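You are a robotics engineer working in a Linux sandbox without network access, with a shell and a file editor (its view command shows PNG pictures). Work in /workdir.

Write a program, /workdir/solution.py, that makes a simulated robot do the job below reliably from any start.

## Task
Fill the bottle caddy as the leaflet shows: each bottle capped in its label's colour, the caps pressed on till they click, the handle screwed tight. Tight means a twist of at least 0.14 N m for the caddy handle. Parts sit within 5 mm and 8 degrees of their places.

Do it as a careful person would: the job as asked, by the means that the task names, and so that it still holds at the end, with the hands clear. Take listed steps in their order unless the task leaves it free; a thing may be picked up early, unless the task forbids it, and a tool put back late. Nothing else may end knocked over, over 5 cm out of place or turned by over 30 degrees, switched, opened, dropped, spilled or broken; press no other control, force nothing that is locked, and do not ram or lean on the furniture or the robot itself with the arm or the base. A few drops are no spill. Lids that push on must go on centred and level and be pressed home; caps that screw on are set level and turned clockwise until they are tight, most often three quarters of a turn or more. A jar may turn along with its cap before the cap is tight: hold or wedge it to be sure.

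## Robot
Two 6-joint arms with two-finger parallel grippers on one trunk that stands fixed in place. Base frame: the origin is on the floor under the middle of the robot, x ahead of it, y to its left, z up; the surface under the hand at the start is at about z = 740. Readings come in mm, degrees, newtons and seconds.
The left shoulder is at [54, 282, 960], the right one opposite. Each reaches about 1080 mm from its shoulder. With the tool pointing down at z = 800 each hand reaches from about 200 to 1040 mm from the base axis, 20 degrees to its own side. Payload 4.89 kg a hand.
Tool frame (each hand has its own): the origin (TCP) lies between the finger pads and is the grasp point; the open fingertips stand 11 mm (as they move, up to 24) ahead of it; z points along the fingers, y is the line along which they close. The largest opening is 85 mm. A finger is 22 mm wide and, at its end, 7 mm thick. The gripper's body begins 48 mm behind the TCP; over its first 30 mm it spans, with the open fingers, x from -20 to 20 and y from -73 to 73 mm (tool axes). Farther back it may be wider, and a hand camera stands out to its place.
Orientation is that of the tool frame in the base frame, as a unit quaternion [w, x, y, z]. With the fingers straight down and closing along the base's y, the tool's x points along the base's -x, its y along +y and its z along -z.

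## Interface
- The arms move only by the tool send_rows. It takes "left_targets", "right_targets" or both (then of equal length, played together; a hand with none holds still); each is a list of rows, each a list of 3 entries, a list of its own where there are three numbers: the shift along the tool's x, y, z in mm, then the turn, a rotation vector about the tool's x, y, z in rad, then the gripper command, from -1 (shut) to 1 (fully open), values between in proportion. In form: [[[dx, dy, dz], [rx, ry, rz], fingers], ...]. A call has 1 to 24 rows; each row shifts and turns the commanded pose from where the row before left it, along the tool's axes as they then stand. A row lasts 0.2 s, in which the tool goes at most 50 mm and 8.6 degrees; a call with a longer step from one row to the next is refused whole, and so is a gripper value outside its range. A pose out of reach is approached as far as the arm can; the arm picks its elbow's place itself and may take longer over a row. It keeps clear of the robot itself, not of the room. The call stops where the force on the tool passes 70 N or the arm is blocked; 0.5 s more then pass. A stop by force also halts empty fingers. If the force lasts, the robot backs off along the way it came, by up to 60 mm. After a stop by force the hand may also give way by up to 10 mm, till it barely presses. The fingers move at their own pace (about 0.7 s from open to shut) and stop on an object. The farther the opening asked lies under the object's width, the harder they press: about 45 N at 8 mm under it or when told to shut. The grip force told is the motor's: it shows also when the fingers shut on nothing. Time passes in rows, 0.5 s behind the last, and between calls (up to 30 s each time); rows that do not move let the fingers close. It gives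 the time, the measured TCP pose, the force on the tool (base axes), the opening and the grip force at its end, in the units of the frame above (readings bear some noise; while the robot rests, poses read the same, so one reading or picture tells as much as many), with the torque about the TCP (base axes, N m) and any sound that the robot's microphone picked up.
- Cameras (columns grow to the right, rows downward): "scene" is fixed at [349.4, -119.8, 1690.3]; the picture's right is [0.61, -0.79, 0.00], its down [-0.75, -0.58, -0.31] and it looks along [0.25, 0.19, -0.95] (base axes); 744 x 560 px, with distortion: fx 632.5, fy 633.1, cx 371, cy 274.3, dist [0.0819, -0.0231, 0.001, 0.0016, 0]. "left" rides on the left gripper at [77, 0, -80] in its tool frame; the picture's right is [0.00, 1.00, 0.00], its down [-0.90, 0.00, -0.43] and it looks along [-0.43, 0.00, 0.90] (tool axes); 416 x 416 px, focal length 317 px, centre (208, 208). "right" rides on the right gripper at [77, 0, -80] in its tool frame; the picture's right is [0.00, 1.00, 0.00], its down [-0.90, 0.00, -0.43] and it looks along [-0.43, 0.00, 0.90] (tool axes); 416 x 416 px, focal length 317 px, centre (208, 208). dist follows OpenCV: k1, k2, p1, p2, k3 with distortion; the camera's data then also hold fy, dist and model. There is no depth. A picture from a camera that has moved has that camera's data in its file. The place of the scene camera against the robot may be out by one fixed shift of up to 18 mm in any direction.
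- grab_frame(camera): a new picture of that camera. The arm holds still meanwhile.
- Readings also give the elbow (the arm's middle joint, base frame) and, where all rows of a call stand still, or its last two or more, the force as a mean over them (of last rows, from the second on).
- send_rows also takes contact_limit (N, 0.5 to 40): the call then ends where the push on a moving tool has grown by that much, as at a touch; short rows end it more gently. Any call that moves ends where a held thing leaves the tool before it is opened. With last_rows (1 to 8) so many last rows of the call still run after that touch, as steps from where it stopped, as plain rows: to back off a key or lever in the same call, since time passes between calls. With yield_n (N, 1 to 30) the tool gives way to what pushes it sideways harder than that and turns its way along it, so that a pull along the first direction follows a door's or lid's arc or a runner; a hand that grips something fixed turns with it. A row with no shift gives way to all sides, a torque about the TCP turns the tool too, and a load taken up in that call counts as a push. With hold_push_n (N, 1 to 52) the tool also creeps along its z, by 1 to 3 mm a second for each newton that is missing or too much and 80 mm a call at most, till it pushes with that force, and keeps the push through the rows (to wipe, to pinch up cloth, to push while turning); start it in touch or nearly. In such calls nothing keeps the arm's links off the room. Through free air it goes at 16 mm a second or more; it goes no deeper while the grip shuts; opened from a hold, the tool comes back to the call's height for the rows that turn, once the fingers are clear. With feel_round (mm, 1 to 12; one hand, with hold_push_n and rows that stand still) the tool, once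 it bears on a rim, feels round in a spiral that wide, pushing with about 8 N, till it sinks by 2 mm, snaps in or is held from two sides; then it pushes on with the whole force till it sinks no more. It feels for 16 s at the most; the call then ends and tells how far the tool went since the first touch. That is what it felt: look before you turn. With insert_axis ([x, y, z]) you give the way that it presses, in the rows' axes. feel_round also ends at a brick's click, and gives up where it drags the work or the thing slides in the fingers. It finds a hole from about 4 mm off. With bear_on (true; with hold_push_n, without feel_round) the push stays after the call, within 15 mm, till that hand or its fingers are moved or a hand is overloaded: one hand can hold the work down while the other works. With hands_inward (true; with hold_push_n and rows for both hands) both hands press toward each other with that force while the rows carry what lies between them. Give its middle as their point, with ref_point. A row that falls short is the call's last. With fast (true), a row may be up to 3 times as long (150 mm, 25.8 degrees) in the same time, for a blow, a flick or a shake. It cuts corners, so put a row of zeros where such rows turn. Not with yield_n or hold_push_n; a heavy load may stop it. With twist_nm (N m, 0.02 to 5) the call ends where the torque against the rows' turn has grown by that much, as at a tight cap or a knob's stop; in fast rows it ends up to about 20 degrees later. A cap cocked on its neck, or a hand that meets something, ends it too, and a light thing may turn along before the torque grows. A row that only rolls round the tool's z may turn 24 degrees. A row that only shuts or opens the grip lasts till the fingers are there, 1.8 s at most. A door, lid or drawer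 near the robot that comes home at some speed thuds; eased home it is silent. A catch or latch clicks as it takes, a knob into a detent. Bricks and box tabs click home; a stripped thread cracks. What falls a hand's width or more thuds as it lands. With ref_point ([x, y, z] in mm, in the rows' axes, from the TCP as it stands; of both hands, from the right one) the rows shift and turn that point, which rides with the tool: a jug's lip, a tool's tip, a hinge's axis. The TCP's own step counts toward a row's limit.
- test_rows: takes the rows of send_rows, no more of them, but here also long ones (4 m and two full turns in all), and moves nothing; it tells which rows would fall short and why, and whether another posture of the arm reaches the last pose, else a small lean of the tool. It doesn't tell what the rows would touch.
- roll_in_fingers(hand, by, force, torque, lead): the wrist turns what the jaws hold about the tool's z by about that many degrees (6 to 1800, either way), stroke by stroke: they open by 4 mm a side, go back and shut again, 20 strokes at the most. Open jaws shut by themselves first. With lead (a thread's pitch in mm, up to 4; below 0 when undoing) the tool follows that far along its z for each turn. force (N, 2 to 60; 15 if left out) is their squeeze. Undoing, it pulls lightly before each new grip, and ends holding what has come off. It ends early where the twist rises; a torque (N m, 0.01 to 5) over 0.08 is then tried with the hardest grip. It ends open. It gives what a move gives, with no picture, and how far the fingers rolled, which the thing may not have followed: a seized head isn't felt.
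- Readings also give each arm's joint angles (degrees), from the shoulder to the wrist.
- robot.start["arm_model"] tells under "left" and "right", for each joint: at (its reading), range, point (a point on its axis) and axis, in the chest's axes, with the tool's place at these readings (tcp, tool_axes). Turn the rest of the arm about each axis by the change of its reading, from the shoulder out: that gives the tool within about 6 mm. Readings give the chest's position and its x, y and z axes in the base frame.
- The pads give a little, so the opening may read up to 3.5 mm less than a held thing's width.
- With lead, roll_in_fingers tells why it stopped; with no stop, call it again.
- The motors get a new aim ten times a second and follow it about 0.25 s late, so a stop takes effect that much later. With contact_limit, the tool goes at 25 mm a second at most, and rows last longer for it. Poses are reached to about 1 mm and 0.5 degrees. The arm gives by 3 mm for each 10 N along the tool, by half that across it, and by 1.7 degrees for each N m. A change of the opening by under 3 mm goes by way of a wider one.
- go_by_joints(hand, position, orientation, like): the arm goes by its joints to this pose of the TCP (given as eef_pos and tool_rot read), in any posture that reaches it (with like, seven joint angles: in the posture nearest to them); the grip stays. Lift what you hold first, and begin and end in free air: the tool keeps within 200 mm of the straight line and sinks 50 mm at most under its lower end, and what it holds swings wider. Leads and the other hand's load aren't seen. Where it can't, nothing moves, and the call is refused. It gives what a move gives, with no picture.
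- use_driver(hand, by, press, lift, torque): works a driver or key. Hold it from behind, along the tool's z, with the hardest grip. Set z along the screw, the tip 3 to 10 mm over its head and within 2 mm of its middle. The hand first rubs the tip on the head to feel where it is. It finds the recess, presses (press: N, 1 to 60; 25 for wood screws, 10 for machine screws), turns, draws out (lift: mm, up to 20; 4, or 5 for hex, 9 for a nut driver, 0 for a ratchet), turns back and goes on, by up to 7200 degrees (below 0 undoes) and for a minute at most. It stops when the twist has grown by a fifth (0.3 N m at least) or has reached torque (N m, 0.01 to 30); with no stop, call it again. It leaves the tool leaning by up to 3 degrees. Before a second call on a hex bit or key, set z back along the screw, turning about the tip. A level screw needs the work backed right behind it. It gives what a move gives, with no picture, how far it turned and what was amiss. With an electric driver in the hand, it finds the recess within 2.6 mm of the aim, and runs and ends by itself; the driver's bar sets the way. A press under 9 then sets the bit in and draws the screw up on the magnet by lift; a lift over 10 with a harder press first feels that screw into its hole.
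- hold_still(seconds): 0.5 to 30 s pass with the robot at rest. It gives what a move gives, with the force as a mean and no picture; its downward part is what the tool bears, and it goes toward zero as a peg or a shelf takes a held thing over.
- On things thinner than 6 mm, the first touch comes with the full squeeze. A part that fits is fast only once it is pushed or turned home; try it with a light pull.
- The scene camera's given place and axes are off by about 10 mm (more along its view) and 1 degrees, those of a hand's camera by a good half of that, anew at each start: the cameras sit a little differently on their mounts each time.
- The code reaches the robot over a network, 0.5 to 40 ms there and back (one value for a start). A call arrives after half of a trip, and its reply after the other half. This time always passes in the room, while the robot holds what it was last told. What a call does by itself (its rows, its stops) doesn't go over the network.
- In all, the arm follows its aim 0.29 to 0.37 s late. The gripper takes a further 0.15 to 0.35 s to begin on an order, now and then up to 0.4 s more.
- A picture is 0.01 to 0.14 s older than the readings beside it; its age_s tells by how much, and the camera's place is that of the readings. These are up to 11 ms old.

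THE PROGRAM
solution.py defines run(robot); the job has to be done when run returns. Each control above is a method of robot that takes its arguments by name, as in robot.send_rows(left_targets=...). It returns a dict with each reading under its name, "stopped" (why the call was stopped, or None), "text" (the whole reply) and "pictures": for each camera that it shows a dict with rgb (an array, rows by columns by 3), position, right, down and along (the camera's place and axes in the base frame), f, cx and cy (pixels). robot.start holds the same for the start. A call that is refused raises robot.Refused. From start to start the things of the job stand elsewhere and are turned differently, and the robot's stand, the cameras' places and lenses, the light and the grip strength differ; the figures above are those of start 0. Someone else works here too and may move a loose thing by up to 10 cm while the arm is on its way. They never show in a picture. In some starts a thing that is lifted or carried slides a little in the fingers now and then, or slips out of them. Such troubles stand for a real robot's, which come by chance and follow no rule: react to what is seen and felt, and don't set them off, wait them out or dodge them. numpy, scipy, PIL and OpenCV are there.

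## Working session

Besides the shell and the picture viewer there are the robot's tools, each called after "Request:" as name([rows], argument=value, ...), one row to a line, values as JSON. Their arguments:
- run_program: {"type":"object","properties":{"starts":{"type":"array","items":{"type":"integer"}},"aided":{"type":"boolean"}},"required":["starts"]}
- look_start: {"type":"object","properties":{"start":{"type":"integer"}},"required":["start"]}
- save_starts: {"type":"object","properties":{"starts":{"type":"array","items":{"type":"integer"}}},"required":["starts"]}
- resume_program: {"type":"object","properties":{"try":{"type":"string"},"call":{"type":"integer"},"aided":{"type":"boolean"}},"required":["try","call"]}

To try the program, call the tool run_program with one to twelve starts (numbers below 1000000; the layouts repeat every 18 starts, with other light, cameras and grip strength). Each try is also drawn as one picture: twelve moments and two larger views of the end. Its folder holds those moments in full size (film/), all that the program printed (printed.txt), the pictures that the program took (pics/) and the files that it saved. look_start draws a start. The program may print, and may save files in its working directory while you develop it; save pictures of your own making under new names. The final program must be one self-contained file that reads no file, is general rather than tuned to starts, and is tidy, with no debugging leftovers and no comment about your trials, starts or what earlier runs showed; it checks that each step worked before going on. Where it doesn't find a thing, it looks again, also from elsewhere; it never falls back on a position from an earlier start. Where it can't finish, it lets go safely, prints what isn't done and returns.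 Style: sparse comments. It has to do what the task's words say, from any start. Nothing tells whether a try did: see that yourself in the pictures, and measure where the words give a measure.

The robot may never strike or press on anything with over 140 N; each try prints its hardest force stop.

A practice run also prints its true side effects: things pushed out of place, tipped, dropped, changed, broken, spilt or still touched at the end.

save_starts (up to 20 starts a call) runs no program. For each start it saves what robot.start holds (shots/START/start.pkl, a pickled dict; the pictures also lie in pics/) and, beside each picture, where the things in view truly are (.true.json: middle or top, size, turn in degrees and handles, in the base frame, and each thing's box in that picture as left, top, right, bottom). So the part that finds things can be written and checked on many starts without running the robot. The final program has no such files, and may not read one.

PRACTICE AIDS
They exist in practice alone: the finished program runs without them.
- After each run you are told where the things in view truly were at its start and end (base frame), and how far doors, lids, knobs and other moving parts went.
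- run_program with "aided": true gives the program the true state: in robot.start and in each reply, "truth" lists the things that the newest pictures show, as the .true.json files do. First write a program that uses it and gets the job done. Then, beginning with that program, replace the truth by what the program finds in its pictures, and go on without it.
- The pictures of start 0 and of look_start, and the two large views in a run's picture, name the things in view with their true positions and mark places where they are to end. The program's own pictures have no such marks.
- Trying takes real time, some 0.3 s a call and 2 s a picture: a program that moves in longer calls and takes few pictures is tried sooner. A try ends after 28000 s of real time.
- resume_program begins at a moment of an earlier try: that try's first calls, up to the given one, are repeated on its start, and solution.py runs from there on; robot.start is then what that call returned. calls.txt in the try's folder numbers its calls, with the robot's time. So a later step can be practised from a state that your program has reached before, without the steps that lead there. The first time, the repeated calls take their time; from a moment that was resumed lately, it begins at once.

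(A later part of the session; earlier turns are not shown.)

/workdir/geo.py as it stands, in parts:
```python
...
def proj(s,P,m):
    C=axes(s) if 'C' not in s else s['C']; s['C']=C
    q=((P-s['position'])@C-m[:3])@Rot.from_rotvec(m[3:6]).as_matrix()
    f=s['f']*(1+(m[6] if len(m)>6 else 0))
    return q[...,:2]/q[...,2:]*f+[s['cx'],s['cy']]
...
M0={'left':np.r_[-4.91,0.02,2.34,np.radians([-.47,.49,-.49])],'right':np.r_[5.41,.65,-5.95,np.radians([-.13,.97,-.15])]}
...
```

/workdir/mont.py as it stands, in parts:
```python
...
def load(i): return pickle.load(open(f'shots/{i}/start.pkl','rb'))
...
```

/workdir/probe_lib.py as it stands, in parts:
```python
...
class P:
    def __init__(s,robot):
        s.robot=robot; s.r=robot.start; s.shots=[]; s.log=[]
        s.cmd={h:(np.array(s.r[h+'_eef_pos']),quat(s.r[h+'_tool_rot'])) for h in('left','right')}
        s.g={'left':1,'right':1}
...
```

View /workdir/v/a.png

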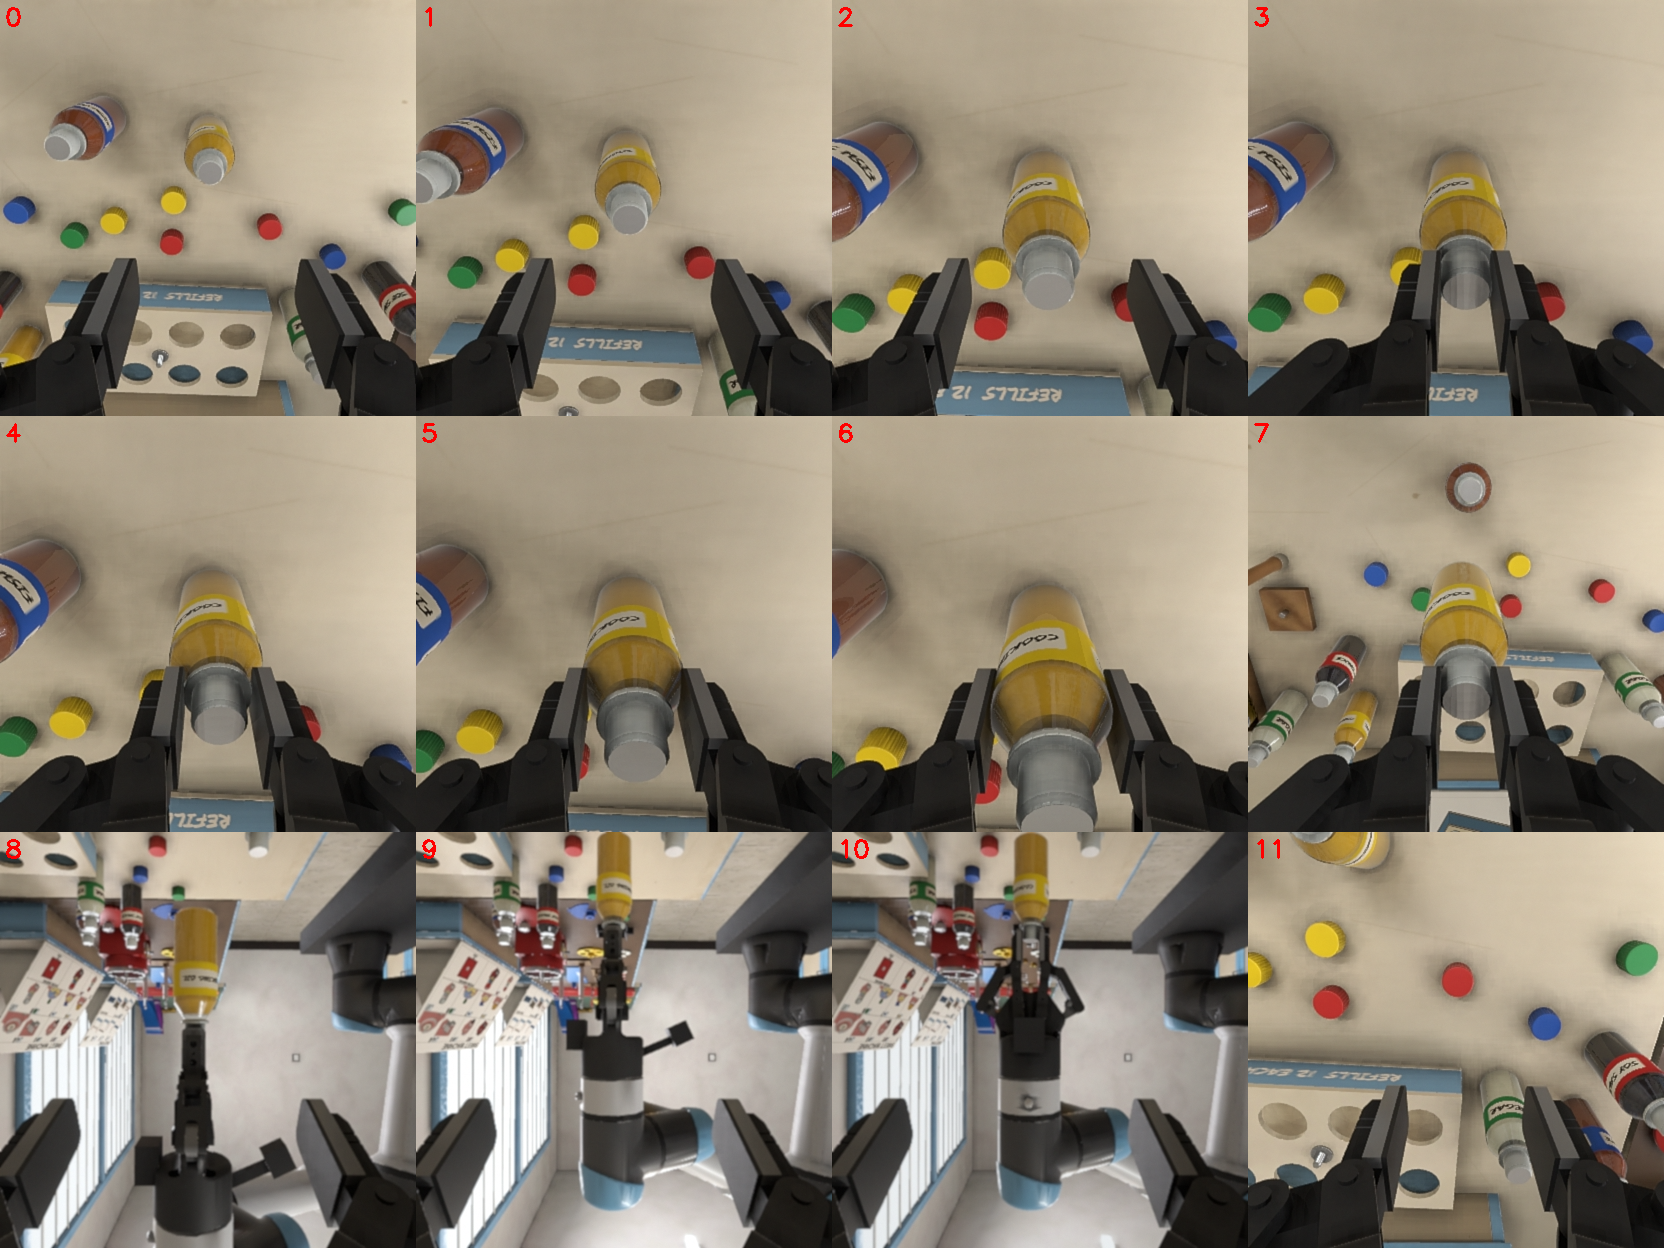

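View /workdir/v/b.png

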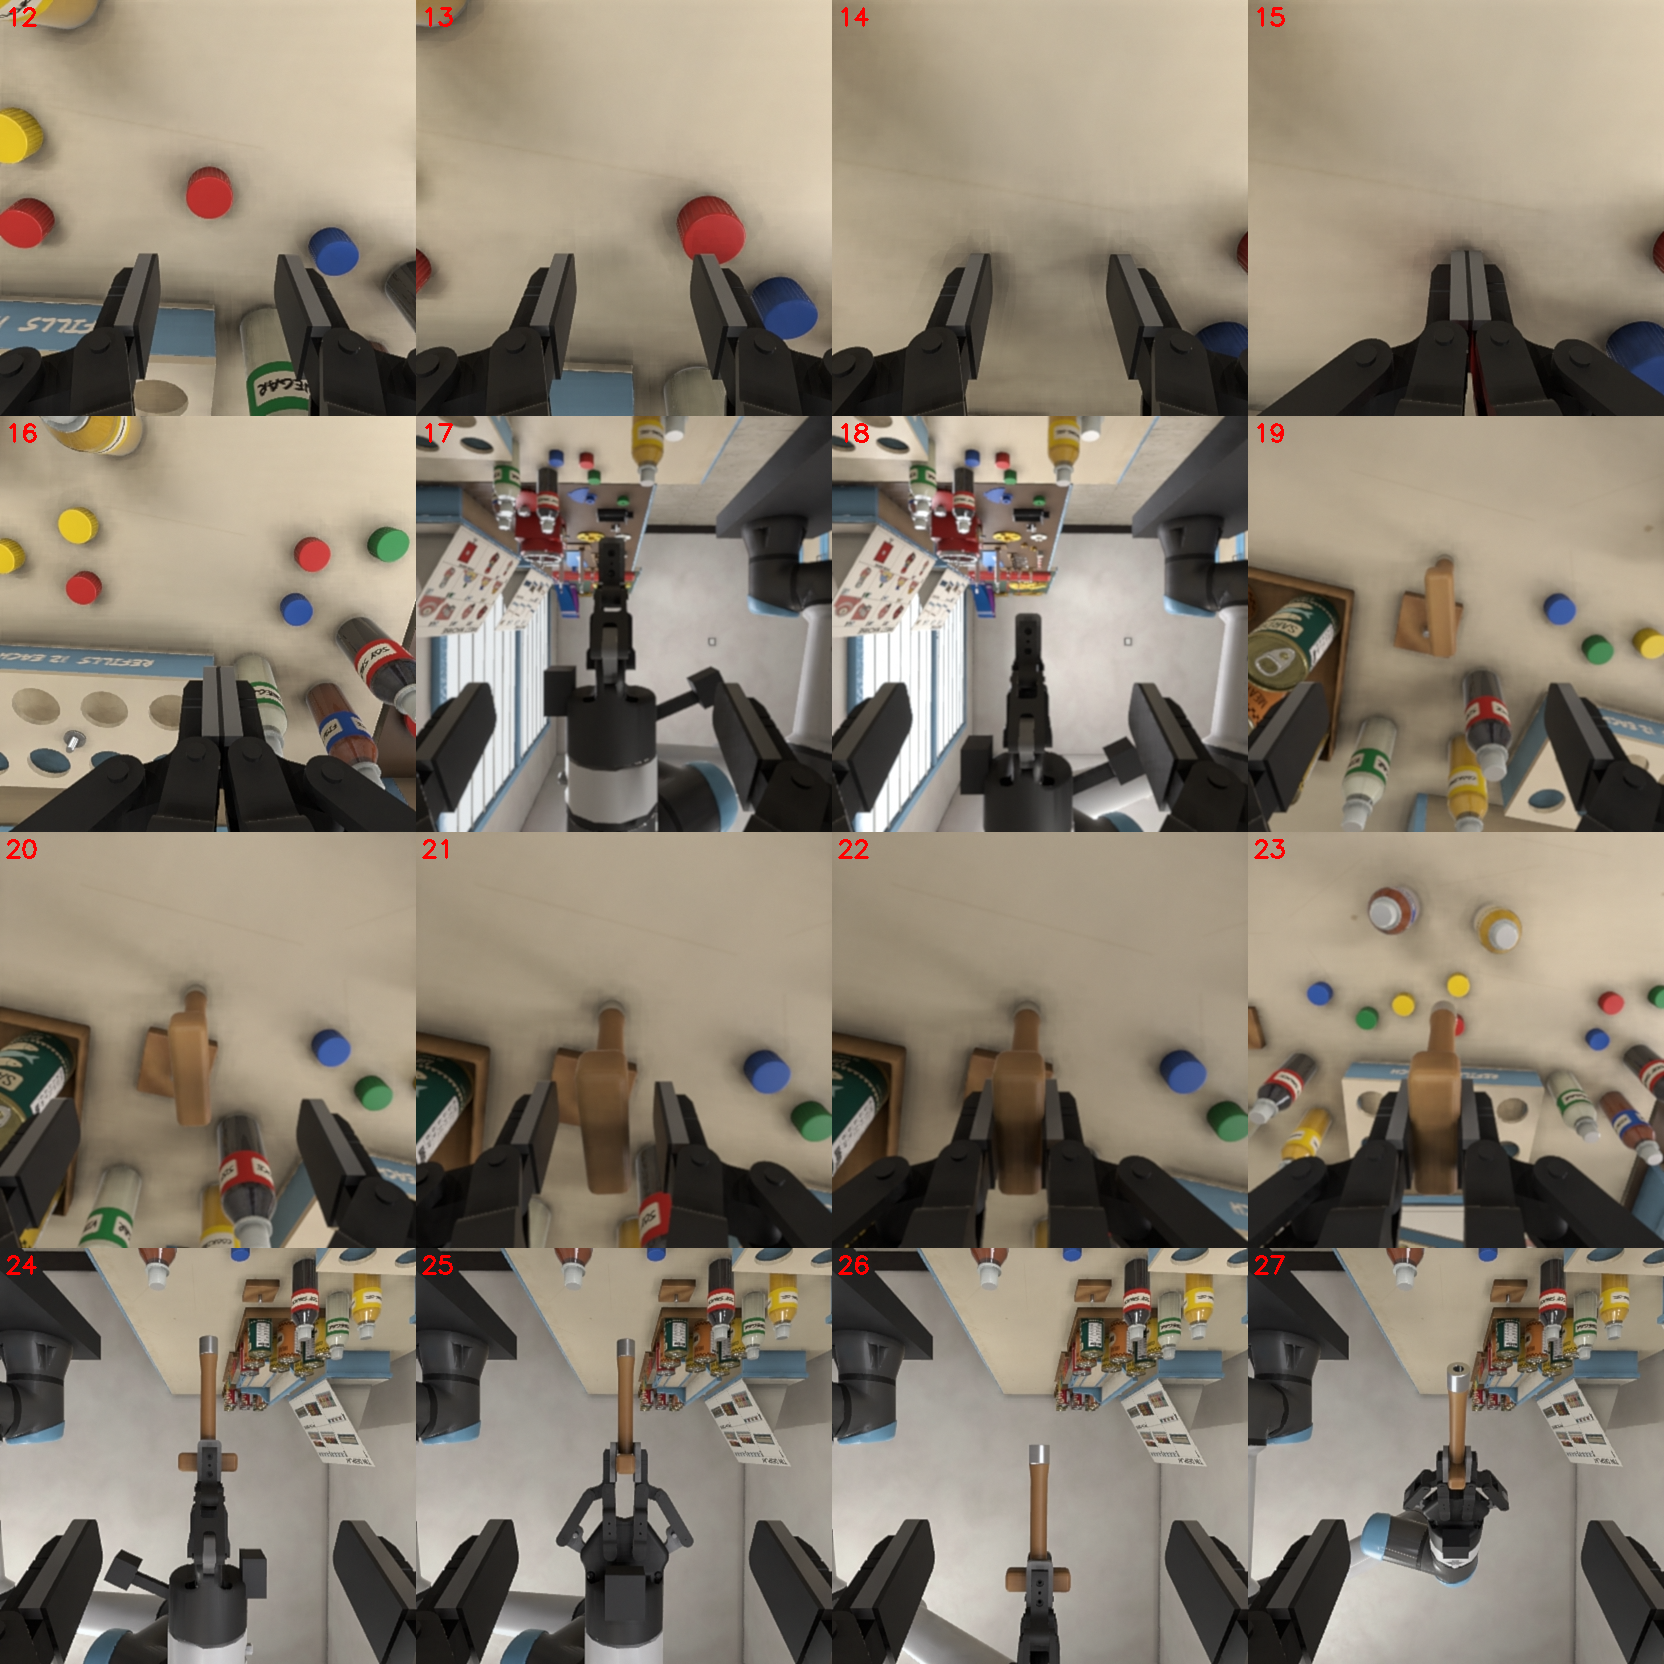

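```bash
cd /workdir; grep -h "^stopped" runs/005_start0/printed.txt; python3 - <<'E'
from geo import *
sh=pickle.load(open('runs/005_start0/shots.pkl','rb'))
def rect(i,h,ax,ur,zr,k):
    s=sh[i]; r=s['read']; q=r[h+'_tool_rot']; R=Rot.from_quat([*q[1:],q[0]]).as_matrix()
    p=np.array(r[h+'_eef_pos'])+([0,-1.25,0] if h=='left' else [0,1.25,0])*np.array(-1)*0
    off=np.array([0,-1.45,0]) if s['cam']=='left' else np.array([0,-.22,0])
    u,z=np.meshgrid(np.arange(*ur,1/k),np.arange(*zr,1/k))
    P=p+off+u[...,None]*R[:,ax]+z[...,None]*R[:,2]
    uv=proj(s,P,M0[s['cam']]).astype(np.float32)
    im=cv2.remap(s['rgb'],uv[...,0],uv[...,1],cv2.INTER_CUBIC)
    im=(255*(im/255.)**.7).astype(np.uint8)
    for a in range(-300,300,10):
        c=(255,0,0) if a%50==0 else (0,160,255)
        y=int((a-zr[0])*k); cv2.line(im,(0,y),(12,y),c,1); 
        if a%20==0: cv2.putText(im,str(a),(14,y+4),0,.4,c,1)
        x=int((a-ur[0])*k); cv2.line(im,(x,0),(x,12),c,1)
        if a%20==0: cv2.putText(im,str(a),(x-10,24),0,.4,c,1)
        for b in range(-300,300,10): cv2.circle(im,(int((b-ur[0])*k),y),0,(255,0,0) if a%50==0 or b%50==0 else (0,255,255),-1)
    return im
cv2.imwrite('v/a.png',np.hstack([rect(24,'right',0,(-70,110),(-170,130),4),rect(25,'right',1,(-80,80),(-170,130),4)])[...,::-1])
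cv2.imwrite('v/b.png',np.hstack([rect(8,'left',0,(-40,40),(-10,145),7),rect(26,'right',0,(-40,40),(-20,135),7)])[...,::-1])
E
```

```text
stopped in row 5 (left hand): the force on the tool changed by as much as was asked; the commanded pose now lies on the row's line, as far along as the tool got
```

View /workdir/v/a.png

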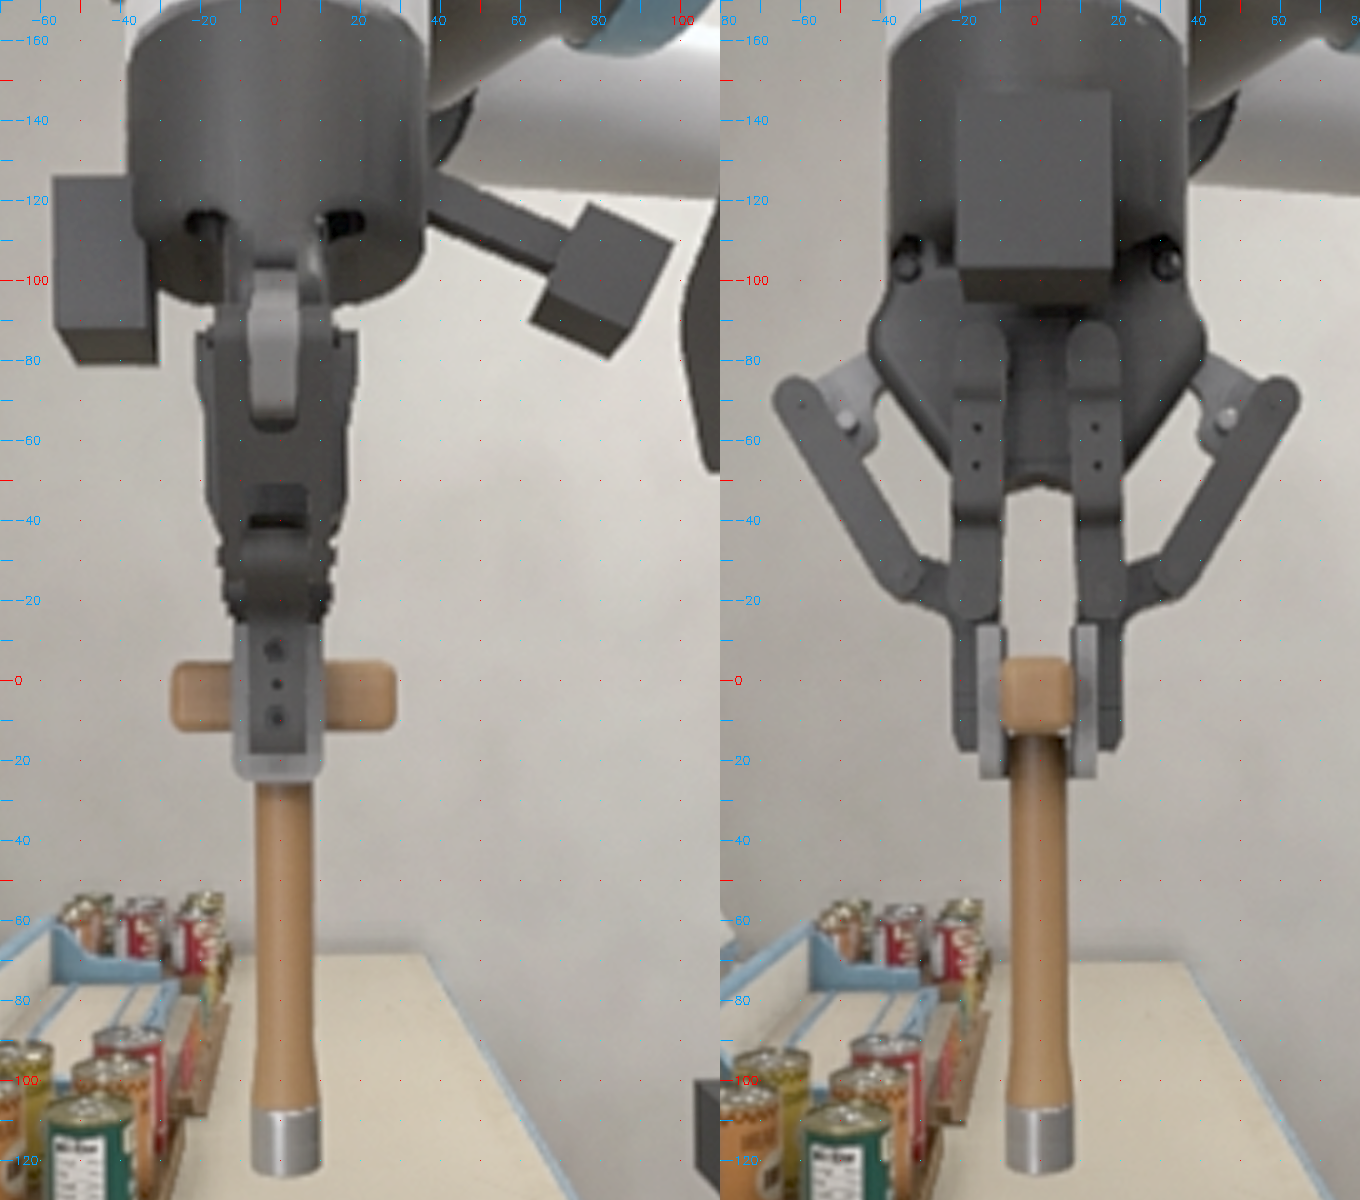

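View /workdir/v/b.png

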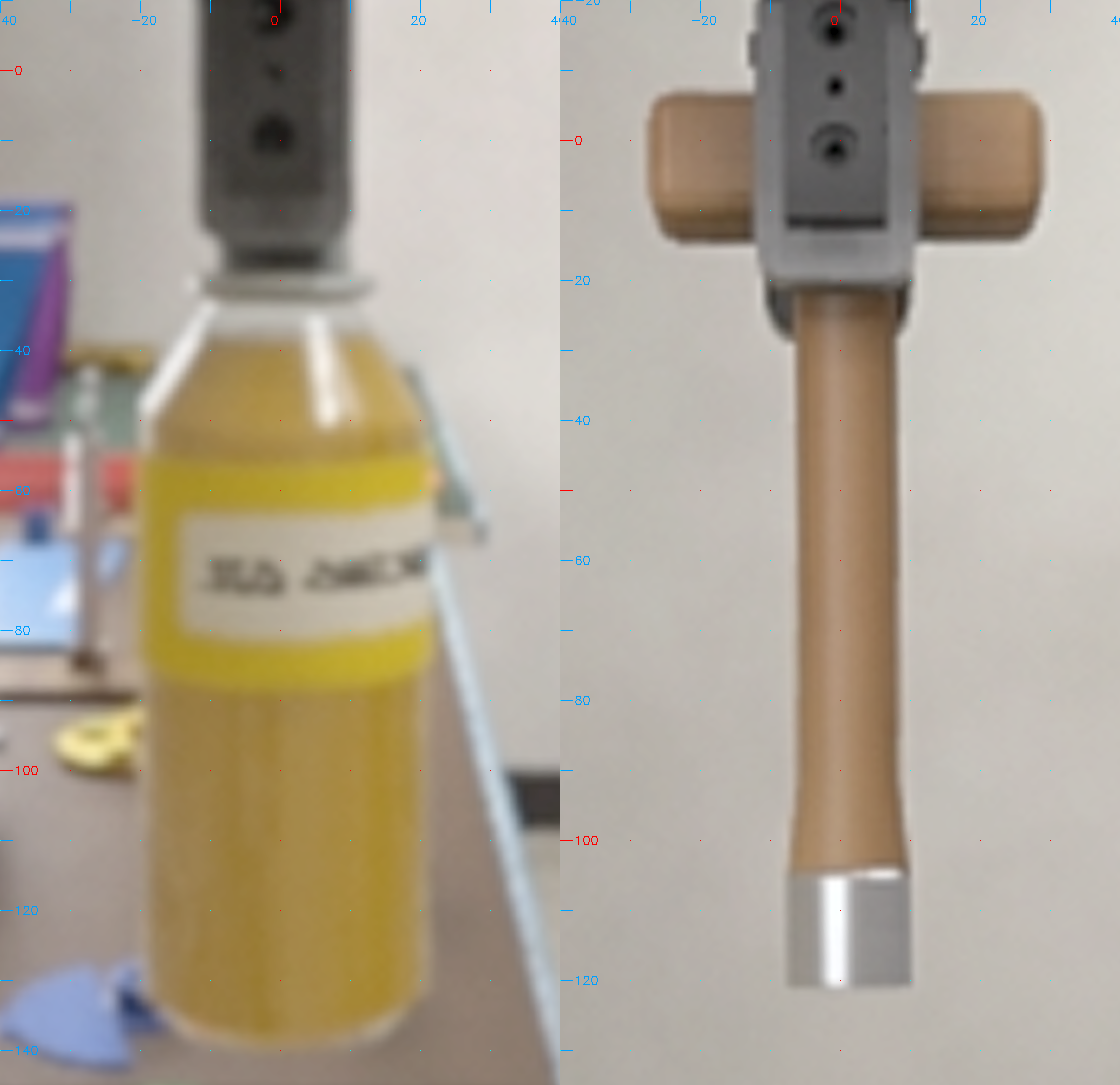

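```bash
cd /workdir; cat > probe_lib.py <<'E'
import numpy as np, pickle, time
from scipy.spatial.transform import Rotation as Rot

def quat(q): return Rot.from_quat([q[1],q[2],q[3],q[0]])
DOWN=quat([0,0,1,0])
def G(w): return w/42.5-1
def yawed(a, tilt=0, roll=0): return Rot.from_euler('z',a,degrees=True)*DOWN*Rot.from_euler('y',tilt,degrees=True)*Rot.from_euler('x',roll,degrees=True)
SKIP=('pictures','truth','text','arm_model')
class P:
    def __init__(s,robot):
        s.robot=robot; s.r=robot.start; s.shots=[]; s.log=[]
        s.g={h:(1 if s.r[h+'_width']>80 else -1 if s.r[h+'_gripper_force']>20 else G(s.r[h+'_width'])) for h in('left','right')}
    def pos(s,h): return np.array(s.r[h+'_eef_pos'])
    def rot(s,h): return quat(s.r[h+'_tool_rot'])
    def show(s,h,r,tag=''):
        s.r=r
        extra={k:v for k,v in r.items() if k not in SKIP and not k.startswith(('left','right','chest','clock','stopped'))}
        print(tag,h,r['clock'],r[h+'_eef_pos'],(s.rot(h)*DOWN.inv()).as_euler('zyx',degrees=True).round(1),'F',r[h+'_force'],r.get(h+'_mean force',''),'T',r[h+'_wrist_torque'],'w',r[h+'_width'],r[h+'_gripper_force'],r['stopped'] or '',extra or '')
    def move(s,h,p,R=None,g=None,step=45,pad=0,tag='',**kw):
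        p0,R0=s.pos(h),s.rot(h)
        if R is None: R=R0
        if g is None: g=s.g[h]
        s.g[h]=g
        p=np.array(p,float); rv=(R0.inv()*R).as_rotvec()
        n=int(max(1,np.ceil(np.linalg.norm(p-p0)/step),np.ceil(np.degrees(np.linalg.norm(rv))/8)))
        rows=[]
        for i in range(n):
            Ri=R0*Rot.from_rotvec(rv*i/n)
            rows.append([list(Ri.inv().apply((p-p0)/n)),list(rv/n),g])
        rows+=[[[0,0,0],[0,0,0],g]]*pad
        while rows:
            r=s.robot.send_rows(**{h+'_targets':rows[:24]},**kw); rows=rows[24:]
            if r['stopped']: break
        s.show(h,r,tag)
        return r
    def fine(s,h,p,R=None,tol=.5):
        s.move(h,p,R)
        for i in range(3):
            if np.linalg.norm((s.pos(h)-p)[:2])<tol: break
            s.move(h,p,R,tag='  fix')
    def by(s,h,d,**kw): return s.move(h,s.pos(h)+d,**kw)
    def grip(s,h,g): return s.move(h,s.pos(h),g=g,tag='grip')
    def grab(s,c,tag=''):
        r=s.robot.grab_frame(camera=c)
        d=dict(r['pictures'][c]); d['cam']=c; d['tag']=tag; d['read']={k:v for k,v in s.r.items() if k not in SKIP}; d['truth']=r.get('truth')
        s.shots.append(d); return d
    def save(s): pickle.dump(s.shots,open('shots.pkl','wb'))
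E
cat probe_lib.py > solution.py; cat >> solution.py <<'E'
def run(robot):
    p=P(robot)
    c=np.array([680.1,-5.5]); a=np.radians(-3); Rm=np.array([[np.cos(a),-np.sin(a)],[np.sin(a),np.cos(a)]])
    hole=lambda col,row: c+Rm@[38*row,96-64*col]
    def near(h,name,xy):
        t=[t for t in p.grab(h)['truth'] if name in t['name']]
        return np.array(min(t,key=lambda t:np.linalg.norm(np.array(t['centre'][:2])-xy))['centre'][:2])
    jobs=[('left',(634,174),0,1,(0,0)),('left',(589,278),1,1,(2,0)),('left',(669,259),2,1,(0,3)),('left',(408,55),3,1,(-4,0)),
          ('right',(700,-313),0,-1,(0,-5)),('right',(605,-210),1,-1,(0,0)),('right',(391,-52),2,-1,(0,0)),('right',(702,-204),3,-1,(0,0))]
    for h,xy,col,row,off in jobs:
        print('=====',xy,off)
        o='left' if h=='right' else 'right'
        if abs(p.pos(o)[1])<250: p.move(o,[450,350 if o=='left' else -350,1080])
        xy=np.array(xy,float)
        p.move(h,[*xy,1020],yawed(0),g=G(50))
        for k in range(3):
            p.move(h,[*xy,905],yawed(0),pad=2); new=near(h,'e bottle' if 0 else 'small',xy)
            if np.linalg.norm(new-xy)<3: break
            xy=new
        p.fine(h,[*xy,872],yawed(0)); p.grip(h,-1)
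        p.move(h,[*xy,1020]); t=hole(col,row)+off
        p.move(h,[*t,1020],yawed(0)); p.grab(h,'carry')
        p.fine(h,[*t,932],yawed(0)); p.grab(h,'hover')
        p.by(h,[0,0,-62],step=5,contact_limit=6,tag='INSERT')
        if p.pos(h)[2]>890:
            p.grab(h,'stuck')
            p.by(h,[0,0,5]); p.fine(h,[*hole(col,row),932],yawed(0))
            p.by(h,[0,0,-62],step=5,contact_limit=6,tag='INSERT')
        p.grip(h,G(45)); p.by(h,[0,0,50]); p.grab(h,'after'); p.by(h,[0,0,90])
    p.save()
E
```

```text
(no output)
```

Request:
run_program(starts=[0], aided=true)

```text
start 0: the program ran to its end; ended at 168 s after 148 calls; force stops 0; side effects: none; picture: runs/006_start0/film.png
truly, at the start (base frame, mm): bottle caddy middle [680.0, -6.0, 775.0], turned -93.0 degrees; small vinegar bottle middle [634.0, 174.0, 801.0], turned 166.0 degrees; small vinegar bottle middle [700.0, -313.0, 801.0], turned 92.0 degrees; small soy sauce bottle middle [605.0, -210.0, 801.0], turned 110.0 degrees; small soy sauce bottle middle [589.0, 278.0, 801.0], turned -104.0 degrees; small fish sauce bottle middle [669.0, 259.0, 801.0], turned 99.0 degrees; small fish sauce bottle middle [391.0, -52.0, 801.0], turned 166.0 degrees; small cooking oil bottle middle [408.0, 55.0, 801.0], turned 58.0 degrees; small cooking oil bottle middle [702.0, -204.0, 801.0], turned -124.0 degrees; bottle cap middle [496.0, 283.0, 749.0], turned -119.0 degrees; bottle cap middle [529.0, -105.0, 749.0], turned 157.0 degrees; bottle cap middle [516.0, 128.0, 749.0], turned 172.0 degrees; bottle cap middle [537.0, 11.0, 749.0], turned 9.0 degrees; bottle cap middle [495.0, -163.0, 749.0], turned -73.0 degrees; bottle cap middle [558.0, 211.0, 749.0], turned 161.0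 degrees; bottle cap middle [508.0, -55.0, 749.0], turned -95.0 degrees
truly, at the end (base frame, mm): bottle caddy middle [680.0, -6.0, 775.0], turned -93.0 degrees; small vinegar bottle middle [723.0, 88.0, 809.0], turned 166.0 degrees; small vinegar bottle middle [647.0, 91.0, 809.0], turned 92.0 degrees; small soy sauce bottle middle [642.0, 30.0, 809.0], turned 110.0 degrees; small soy sauce bottle middle [721.0, 23.0, 809.0], turned -104.0 degrees; small fish sauce bottle middle [715.0, -38.0, 809.0], turned 99.0 degrees; small fish sauce bottle middle [638.0, -36.0, 809.0], turned 165.0 degrees; small cooking oil bottle middle [410.0, 56.0, 801.0], turned 52.0 degrees; small cooking oil bottle middle [636.0, -98.0, 809.0], turned -123.0 degrees; bottle cap middle [496.0, 283.0, 749.0], turned -119.0 degrees; bottle cap middle [529.0, -105.0, 749.0], turned 157.0 degrees; bottle cap middle [516.0, 128.0, 749.0], turned 172.0 degrees; bottle cap middle [537.0, 11.0, 749.0], turned 9.0 degrees; bottle cap middle [495.0, -163.0, 749.0], turned -73.0 degrees; bottle cap middle [558.0, 211.0, 749.0], turned 161.0 degrees; bottle cap middle [508.0, -55.0, 749.0], turned -95.0 degrees
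row's line, as far along as the tool got 
grip right 145.9 [638.9, -36.9, 880.0] [-0.3  0.3  0.1] F [-0.3, 0.5, 0.3] [0.28, 0.3, -0.09] T [-0.02, -0.03, -0.01] w 45.5 0.0  
 right 146.9 [639.4, -37.4, 930.4] [-0.5  0.3  0.2] F [-0.1, 0.3, -0.1]  T [-0.02, 0.02, 0.02] w 45.5 0.0  
 right 147.9 [641.2, -37.2, 1021.2] [-0.5  0.3  0.2] F [0.9, 0.6, 0.1]  T [0.0, 0.01, -0.01] w 45.5 0.1  
===== (702, -204) (0, 0)
 right 149.3 [697.6, -204.3, 1021.5] [0.1 0.  0.1] F [0.8, 0.3, 0.3]  T [-0.05, -0.03, 0.01] w 50.3 0.0  
 right 150.9 [705.3, -204.8, 903.0] [ 0.1 -0.  -0.1] F [0.3, -0.1, -0.1] [0.67, 0.12, -0.36] T [0.0, 0.01, 0.0] w 50.3 0.0  
 right 151.7 [702.3, -202.9, 872.3] [ 0.1 -0.  -0.1] F [1.2, 0.5, 0.2]  T [0.05, 0.03, -0.04] w 50.3 0.1  
  fix right 152.5 [701.6, -203.5, 872.0] [ 0.1 -0.  -0.1] F [-0.2, -0.3, -0.1]  T [0.0, 0.0, -0.02] w 50.3 0.0  
  fix right 153.3 [701.6, -203.4, 872.0] [ 0.1 -0.  -0.1] F [0.3, -0.1, 0.0]  T [0.0, 0.02, 0.02] w 50.3 0.0  
  fix right 154.1 [701.7, -204.3, 871.6] [-0.3 -0.5  0.2] F [0.4, 0.1, 0.0]  T [0.03, 0.03, -0.02] w 50.3 0.1  
grip right 155.5 [701.7, -204.2, 871.6] [-0.3 -0.5  0.2] F [0.0, 0.6, 0.6] [0.26, -0.06, 0.19] T [0.0, -0.01, -0.01] w 20.0 44.9  
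 right 156.9 [703.3, -204.0, 1019.2] [-0.3 -0.3  0.2] F [0.5, -0.4, -1.1]  T [0.03, 0.02, 0.04] w 20.0 45.2  
 right 158.1 [637.1, -99.7, 1023.2] [ 0.   0.1 -0.1] F [0.6, 1.0, -0.8]  T [0.01, 0.02, 0.0] w 20.0 44.6  
 right 159.3 [638.1, -100.1, 931.6] [ 0.  0. -0.] F [0.0, 0.2, -1.5]  T [0.03, -0.04, 0.02] w 20.0 44.4  
  fix right 160.1 [636.6, -99.9, 932.2] [ 0.   0.1 -0.1] F [-0.7, -0.6, -1.0]  T [0.0, 0.0, 0.0] w 20.0 44.5  
  fix right 160.9 [636.8, -98.3, 931.4] [ 0.   0.1 -0.1] F [-0.3, 0.3, -1.0]  T [0.01, 0.02, 0.01] w 20.0 44.7  
  fix right 161.7 [637.3, -99.4, 931.1] [ 0.  -0.3  0.3] F [-0.4, -0.3, -2.1]  T [-0.03, 0.01, 0.01] w 20.0 44.7  
INSERT right 164.8 [637.3, -98.7, 879.7] [ 0.  -0.3  0.2] F [0.5, -0.1, 0.3]  T [0.01, -0.02, 0.0] w 20.0 45.3 stopped in row 13 (right hand): the force on the tool changed by as much as was asked; the commanded pose now lies on the row's line, as far along as the tool got 
grip right 166.2 [636.3, -99.2, 879.6] [ 0.  -0.3  0.2] F [-0.2, -0.1, -0.7] [0.22, 0.03, -0.27] T [0.02, 0.01, -0.04] w 44.9 0.2  
 right 167.2 [637.0, -100.0, 929.2] [ 0.  -0.5  0.3] F [-1.3, 0.1, -0.3]  T [0.01, 0.01, -0.03] w 44.9 0.0  
 right 168.2 [636.7, -97.4, 1020.5] [ 0.  -0.5  0.3] F [0.9, -0.8, 0.2]  T [0.0, 0.0, 0.02] w 44.9 0.0
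```

```bash
cd /workdir; cut -c1-150 runs/006_start0/printed.txt | sed -n 1,95p; python3 - <<'E'
import pickle,cv2,numpy as np
sh=pickle.load(open('runs/006_start0/shots.pkl','rb'))
ims=[cv2.putText(s['rgb'].copy(),str(i)+s['tag'],(5,25),0,.8,(255,0,0),2) for i,s in enumerate(sh)]
print(len(ims)); ims+=[ims[0]*0]*8
cv2.imwrite('v/a.png',np.vstack([np.hstack(ims[i:i+4]) for i in (8,12,16,20)])[...,::-1])
E
```

```text
===== (634, 174) (0, 0)
 left 2.3 [633.6, 175.2, 1020.3] [ 0.  0. -0.] F [0.2, 1.0, -0.8]  T [-0.02, 0.0, -0.03] w 50.5 0.0  
 left 4.8 [633.5, 173.6, 903.5] [ 0.  0. -0.] F [0.6, -0.8, -0.8] [0.27, -0.03, -0.13] T [0.0, -0.02, 0.01] w 50.5 0.1  
 left 5.6 [633.8, 173.3, 872.2] [ 0.   0.1 -0. ] F [0.2, 0.2, 0.1]  T [-0.03, 0.02, -0.01] w 50.5 0.1  
  fix left 6.4 [634.6, 174.0, 872.3] [ 0.  0. -0.] F [-0.2, -0.4, -0.1]  T [0.0, -0.02, 0.0] w 50.5 0.0  
  fix left 7.2 [633.9, 173.4, 872.1] [ 0.  0. -0.] F [-0.6, -0.1, -0.8]  T [-0.02, -0.01, 0.01] w 50.5 0.2  
  fix left 8.0 [634.0, 174.5, 872.3] [ 0.  0. -0.] F [-0.5, 0.5, -0.1]  T [0.03, 0.01, 0.04] w 50.5 0.0  
grip left 9.6 [633.9, 174.6, 872.5] [ 0.  0. -0.] F [0.2, -0.1, 0.2] [0.04, -0.15, -0.02] T [0.0, -0.02, 0.01] w 19.3 45.2  
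 left 11.0 [634.6, 174.4, 1021.7] [ 0.   0.1 -0. ] F [0.6, 0.2, -0.9]  T [0.0, 0.02, 0.0] w 19.3 44.8  
 left 12.3 [722.2, 88.6, 1018.1] [ 0.  0. -0.] F [-0.2, 0.3, -1.7]  T [-0.01, -0.04, 0.03] w 19.3 45.2  
 left 13.3 [722.7, 88.6, 932.1] [ 0.   0.  -0.1] F [-0.1, 0.2, -1.1]  T [0.01, 0.02, 0.0] w 19.3 44.9  
INSERT left 16.5 [724.4, 87.5, 880.4] [ 0.  -0.1 -0. ] F [1.0, -1.1, 0.5]  T [0.03, -0.02, -0.02] w 19.3 44.8 stopped in row 13 (left hand): the force
grip left 17.9 [723.9, 88.2, 880.5] [ 0.  -0.1 -0. ] F [-0.1, -1.0, -0.1] [0.18, 0.22, 0.29] T [-0.02, 0.0, 0.02] w 45.7 0.1  
 left 18.9 [724.4, 88.9, 930.2] [ 0.  -0.1 -0. ] F [-0.2, 0.6, -0.9]  T [0.0, 0.0, 0.03] w 45.7 0.1  
 left 19.9 [724.7, 87.7, 1017.7] [ 0.  -0.1 -0. ] F [0.3, 0.5, -0.2]  T [0.03, 0.02, 0.01] w 45.7 0.1  
===== (589, 278) (2, 0)
 left 21.7 [588.2, 277.9, 1023.3] [-0.  -0.2 -0.2] F [0.0, 0.0, 0.6]  T [-0.01, 0.01, -0.01] w 50.5 0.1  
 left 23.3 [588.4, 278.7, 905.1] [ 0.  -0.1  0.3] F [-0.7, 0.3, -0.7] [0.3, -0.25, -0.51] T [0.0, 0.01, 0.0] w 50.5 0.1  
 left 24.1 [588.9, 278.1, 871.7] [ 0.   0.3 -0. ] F [-0.5, -0.1, 0.2]  T [0.01, -0.02, 0.02] w 50.5 0.0  
grip left 25.5 [588.8, 278.1, 871.6] [ 0.   0.3 -0. ] F [0.0, -0.5, -1.3] [-0.31, 0.07, -0.15] T [-0.01, 0.02, -0.03] w 19.4 45.5  
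 left 26.9 [591.1, 278.2, 1019.6] [ 0.   0.3 -0. ] F [0.5, 0.2, -1.9]  T [0.01, 0.04, 0.01] w 19.4 45.1  
 left 29.8 [720.2, 26.5, 1017.6] [ 0.  -0.2 -0. ] F [0.4, -0.3, -1.1]  T [0.03, -0.02, -0.02] w 19.4 45.0  
 left 31.6 [721.5, 23.9, 933.4] [ 0.  -0.2 -0. ] F [-0.2, 0.7, -1.7]  T [-0.04, -0.02, 0.0] w 19.4 44.9  
  fix left 32.4 [721.6, 24.0, 932.3] [ 0.   0.2 -0.2] F [0.3, 0.6, -2.0]  T [0.02, 0.01, -0.02] w 19.4 44.6  
INSERT left 35.7 [721.0, 23.3, 879.8] [ 0.   0.2 -0.2] F [1.1, -0.1, -0.2]  T [0.0, -0.02, 0.01] w 19.4 44.2 stopped in row 13 (left hand): the force 
grip left 37.1 [721.0, 23.3, 879.7] [ 0.   0.2 -0.2] F [0.1, 0.3, -0.8] [0.13, 0.19, 0.23] T [0.0, 0.02, -0.02] w 46.0 0.0  
 left 38.1 [720.8, 24.2, 930.3] [ 0.   0.1 -0.3] F [0.3, -0.9, -0.7]  T [0.01, 0.02, 0.0] w 46.0 0.1  
 left 39.1 [720.6, 20.6, 1019.4] [ 0.   0.1 -0.3] F [0.3, -0.1, -0.1]  T [-0.03, 0.0, -0.01] w 46.0 0.1  
===== (669, 259) (0, 3)
 left 40.9 [669.6, 258.7, 1023.1] [ 0.   0.3 -0.1] F [0.4, -0.5, 0.3]  T [0.0, -0.01, 0.02] w 50.4 0.2  
 left 42.5 [668.1, 260.8, 902.6] [0.  0.  0.5] F [0.0, -0.3, 0.4] [0.45, -0.13, -0.62] T [-0.04, -0.02, 0.01] w 50.4 0.1  
 left 43.3 [668.2, 258.4, 872.2] [-0.  -0.2 -0.1] F [-0.2, -0.5, 0.2]  T [0.02, -0.01, -0.03] w 50.4 0.0  
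  fix left 44.1 [669.9, 259.9, 872.1] [-0.   0.1  0.2] F [0.0, 0.5, 0.1]  T [-0.04, 0.02, -0.01] w 50.4 0.0  
  fix left 44.9 [668.5, 258.5, 872.1] [-0.  -0.2 -0.1] F [-1.1, 0.4, 0.0]  T [-0.03, 0.0, -0.02] w 50.4 0.0  
  fix left 45.9 [669.9, 258.6, 872.1] [ 0.   0.5 -0.1] F [0.8, -0.2, -0.2]  T [0.0, -0.04, -0.01] w 50.4 0.0  
grip left 47.9 [670.3, 258.9, 872.1] [ 0.   0.5 -0. ] F [0.5, -0.1, -0.2] [0.13, -0.01, 0.01] T [0.06, -0.03, 0.01] w 19.6 45.3  
 left 49.3 [669.9, 259.3, 1020.5] [ 0.   0.3 -0.1] F [0.3, 0.3, -1.6]  T [-0.04, 0.04, 0.01] w 19.6 44.7  
 left 51.3 [713.7, -34.0, 1021.1] [ 0.   0.2 -0.1] F [0.4, -0.7, -1.2]  T [-0.02, 0.0, 0.0] w 19.6 44.5  
 left 52.3 [717.1, -36.5, 931.8] [ 0.  -0.5  0.1] F [-0.7, -0.7, -1.3]  T [0.02, -0.01, 0.05] w 19.6 44.8  
  fix left 53.1 [717.4, -36.3, 931.3] [ 0.   0.  -0.2] F [0.6, 0.6, -0.9]  T [-0.03, 0.0, 0.0] w 19.6 45.0  
  fix left 53.9 [716.3, -36.8, 931.7] [-0.   0.2  0.3] F [0.5, -1.0, -1.5]  T [-0.05, -0.01, 0.03] w 19.6 44.5  
INSERT left 57.1 [717.1, -37.9, 880.2] [-0.   0.3  0.1] F [0.3, -1.1, 0.2]  T [-0.04, 0.02, 0.01] w 19.6 44.9 stopped in row 13 (left hand): the force
grip left 58.5 [716.3, -36.9, 880.1] [-0.   0.3  0.1] F [0.5, -0.6, -1.1] [0.36, -0.35, 0.06] T [0.0, -0.03, -0.02] w 45.0 0.2  
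 left 59.5 [717.3, -36.4, 928.8] [-0.   0.3  0.1] F [-0.6, 0.2, -0.9]  T [-0.03, 0.04, -0.01] w 45.0 0.1  
 left 60.5 [716.7, -36.5, 1018.0] [-0.   0.3  0.1] F [-0.3, 0.6, 0.3]  T [0.02, -0.01, -0.01] w 45.0 0.0  
===== (408, 55) (-4, 0)
 left 62.7 [408.3, 54.0, 1019.0] [ 0.  -0.3  0.3] F [0.1, -0.1, 0.2]  T [0.0, 0.0, -0.03] w 50.6 0.1  
 left 64.3 [408.1, 54.5, 907.4] [ 0.   0.2 -0.2] F [0.5, -0.6, -0.5] [0.61, -0.58, -0.89] T [0.03, -0.02, 0.02] w 50.6 0.0  
 left 65.1 [407.7, 55.0, 872.5] [ 0.  -0.2 -0. ] F [-0.1, -0.6, 0.0]  T [-0.02, -0.01, -0.03] w 50.6 0.0  
grip left 66.7 [407.8, 54.9, 872.0] [ 0.  -0.1  0.2] F [0.3, -0.4, 0.4] [-0.02, 0.0, -0.18] T [0.0, 0.03, 0.0] w 20.1 44.7  
 left 68.6 [406.8, 57.7, 1019.5] [ 0.  -0.1  0.1] F [0.7, 0.4, -0.3]  T [0.02, 0.0, -0.02] w 0.3 35.2 stopped in row 4 (left hand): the held thing lef
 left 71.6 [708.4, -102.3, 1021.2] [ 0.  -0.1  0.1] F [-0.1, 0.3, 0.0]  T [0.02, 0.01, 0.02] w 0.3 35.2  
 left 73.5 [710.0, -104.2, 931.5] [-0.  -0.2 -0.1] F [0.0, -0.1, -0.3]  T [-0.01, 0.0, -0.03] w 0.3 34.8  
  fix left 74.3 [709.5, -103.3, 932.6] [-0.  -0.2 -0.2] F [0.6, 0.0, -0.3]  T [0.02, -0.03, 0.01] w 0.3 34.7  
INSERT left 77.5 [708.8, -104.1, 869.2] [-0.  -0.2 -0.1] F [0.6, -0.2, 0.0]  T [0.05, -0.01, -0.01] w 0.3 35.2  
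grip left 78.9 [708.7, -103.9, 869.4] [-0.   0.1  0.2] F [0.4, -0.3, 0.2] [-0.04, -0.05, 0.11] T [-0.01, 0.02, 0.02] w 45.3 0.0  
 left 79.9 [708.2, -103.7, 918.5] [-0.   0.1  0.2] F [-0.9, -0.1, -0.9]  T [-0.02, 0.04, 0.01] w 45.3 0.1  
 left 80.9 [710.2, -103.8, 1007.5] [0.  0.  0.1] F [0.0, -0.5, -0.3]  T [-0.02, 0.03, 0.02] w 45.3 0.0  
===== (700, -313) (0, -5)
 left 84.1 [449.3, 348.1, 1080.8] [0.  0.  0.1] F [0.1, 0.4, 0.3]  T [0.0, 0.0, 0.01] w 45.3 0.0  
 right 85.5 [699.0, -312.2, 1019.1] [ 0.   0.1 -0. ] F [0.0, 0.8, 0.9]  T [-0.05, -0.02, 0.04] w 50.6 0.0  
 right 87.1 [699.9, -314.0, 907.9] [ 0.  0. -0.] F [-0.2, 0.1, -0.5] [0.7, 0.1, -0.49] T [0.02, -0.02, 0.04] w 50.6 0.1  
 right 87.9 [701.4, -312.5, 871.4] [ 0.  0. -0.] F [0.8, 0.2, 1.0]  T [-0.02, 0.01, 0.01] w 50.6 0.1  
  fix right 88.7 [700.3, -313.3, 871.4] [ 0.  0. -0.] F [0.6, -0.2, 0.5]  T [0.0, 0.02, 0.0] w 50.6 0.1  
grip right 90.1 [700.2, -313.5, 871.3] [ 0.  0. -0.] F [-0.8, 0.2, 0.4] [0.02, 0.17, 0.12] T [-0.01, 0.01, -0.03] w 19.7 44.2  
 right 91.5 [698.3, -313.7, 1020.0] [ 0.  0. -0.] F [-0.3, -0.1, -1.9]  T [0.01, -0.02, 0.0] w 19.7 44.1  
 right 94.7 [650.2, 86.7, 1017.1] [ 0.  0. -0.] F [0.2, -0.2, -1.3]  T [-0.02, 0.02, 0.02] w 19.7 45.0  
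 right 96.6 [645.9, 85.3, 932.0] [ 0.  0. -0.] F [-0.3, -0.2, -1.1]  T [0.0, 0.02, -0.01] w 19.7 44.4  
  fix right 97.4 [645.9, 88.2, 933.1] [ 0.  0. -0.] F [0.8, 0.5, -0.6]  T [0.02, 0.02, 0.0] w 19.7 45.1  
  fix right 98.2 [648.1, 88.6, 932.2] [ 0.  0. -0.] F [-0.4, -0.1, -1.2]  T [-0.02, 0.01, 0.01] w 19.7 44.2  
  fix right 99.0 [647.3, 88.2, 931.8] [ 0.  0. -0.] F [-0.1, 0.0, -1.7]  T [-0.01, 0.04, 0.0] w 19.7 44.4  
INSERT right 102.2 [647.6, 90.2, 879.2] [0.  0.  0.1] F [0.1, 1.2, 0.6]  T [0.05, -0.03, -0.01] w 19.7 44.5 stopped in row 13 (right hand): the force 
grip right 103.6 [646.7, 89.6, 879.1] [0.  0.  0.1] F [-0.1, 0.0, -0.4] [0.02, 0.3, 0.06] T [0.01, -0.01, 0.02] w 44.8 0.1  
 right 104.6 [647.1, 88.3, 928.9] [0.  0.  0.1] F [0.4, 0.4, -0.9]  T [0.01, -0.03, -0.02] w 44.8 0.1  
 right 105.6 [647.0, 88.4, 1018.5] [0.  0.  0.1] F [-0.6, 0.9, 0.3]  T [-0.01, 0.03, -0.01] w 44.8 0.0  
===== (605, -210) (0, 0)
 right 107.7 [605.7, -209.2, 1019.9] [-0.  -0.2 -0.1] F [0.5, 0.0, -0.3]  T [0.03, -0.03, -0.03] w 50.0 0.1  
 right 109.3 [603.8, -211.1, 904.9] [-0.  -0.1 -0.2] F [0.6, 0.1, 0.0] [0.39, 0.31, -0.35] T [-0.04, 0.03, 0.03] w 50.0 0.0  
 right 110.1 [605.8, -210.6, 872.1] [0.1 0.2 0.2] F [-0.1, 0.2, 0.2]  T [-0.01, -0.02, 0.02] w 50.0 0.0  
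  fix right 110.9 [604.5, -209.3, 872.0] [-0.   0.2  0.2] F [0.0, -0.6, 0.3]  T [-0.04, -0.04, -0.01] w 50.0 0.1  
  fix right 111.7 [605.1, -210.0, 872.2] [-0.  -0.1 -0.2] F [0.2, -0.3, -0.6]  T [0.0, -0.05, 0.01] w 50.0 0.0  
grip right 113.1 [605.2, -210.0, 872.9] [-0.  -0.1 -0.3] F [0.0, -0.7, -0.9] [0.22, -0.27, -0.08] T [-0.03, 0.02, -0.01] w 19.6 44.6  
 right 114.5 [603.7, -208.5, 1018.2] [-0.  -0.1 -0.2] F [0.9, 0.4, -1.4]  T [0.05, 0.0, 0.0] w 19.6 45.2  
 right 117.2 [646.3, 27.6, 1024.2] [-0.  -0.1 -0.2] F [0.2, -0.2, -1.8]  T [-0.01, 0.02, 0.01] w 19.6 44.6  
 right 119.2 [642.0, 28.3, 929.6] [ 0.  -0.1  0.5] F [0.1, 0.2, -1.6]  T [0.01, 0.01, -0.02] w 19.6 44.7  
  fix right 120.0 [644.4, 28.8, 932.7] [ 0.   0.  -0.3] F [-0.5, 0.2, -1.5]  T [0.03, -0.02, -0.01] w 19.6 44.7  
  fix right 120.8 [643.9, 28.3, 932.0] [-0.   0.3  0.1] F [-1.0, 0.1, -1.6]  T [0.03, -0.02, -0.03] w 19.6 45.1  
INSERT right 124.0 [643.0, 29.3, 880.8] [-0.   0.3  0.1] F [-0.5, 0.1, 0.5]  T [0.02, -0.01, 0.01] w 19.6 44.4 stopped in row 13 (right hand): the for
grip right 125.2 [643.0, 29.3, 880.8] [-0.   0.3  0.1] F [0.4, -0.1, -0.5] [-0.01, 0.12, 0.2] T [0.02, 0.02, 0.01] w 45.6 0.1  
 right 126.2 [643.0, 28.0, 931.9] [-0.   0.2  0.1] F [0.3, 0.0, -0.1]  T [0.0, 0.03, 0.04] w 45.6 0.0  
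 right 127.2 [643.4, 27.0, 1021.4] [-0.   0.3  0.1] F [0.7, -0.2, -0.3]  T [-0.04, 0.03, 0.02] w 45.6 0.0  
===== (391, -52) (0, 0)
 right 129.0 [391.7, -51.0, 1020.0] [ 0.  -0.5 -0. ] F [-0.3, 0.0, 0.3]  T [0.01, -0.01, -0.01] w 50.3 0.1  
 right 130.6 [390.0, -50.1, 904.3] [-0.   0.3  0.1] F [-0.1, 0.0, 1.2] [0.34, -0.16, -0.28] T [0.01, -0.03, -0.01] w 50.3 0.2  
 right 131.4 [391.3, -51.7, 872.3] [ 0.   0.  -0.3] F [0.5, -0.6, 1.1]  T [0.0, 0.0, 0.03] w 50.3 0.0  
32
```

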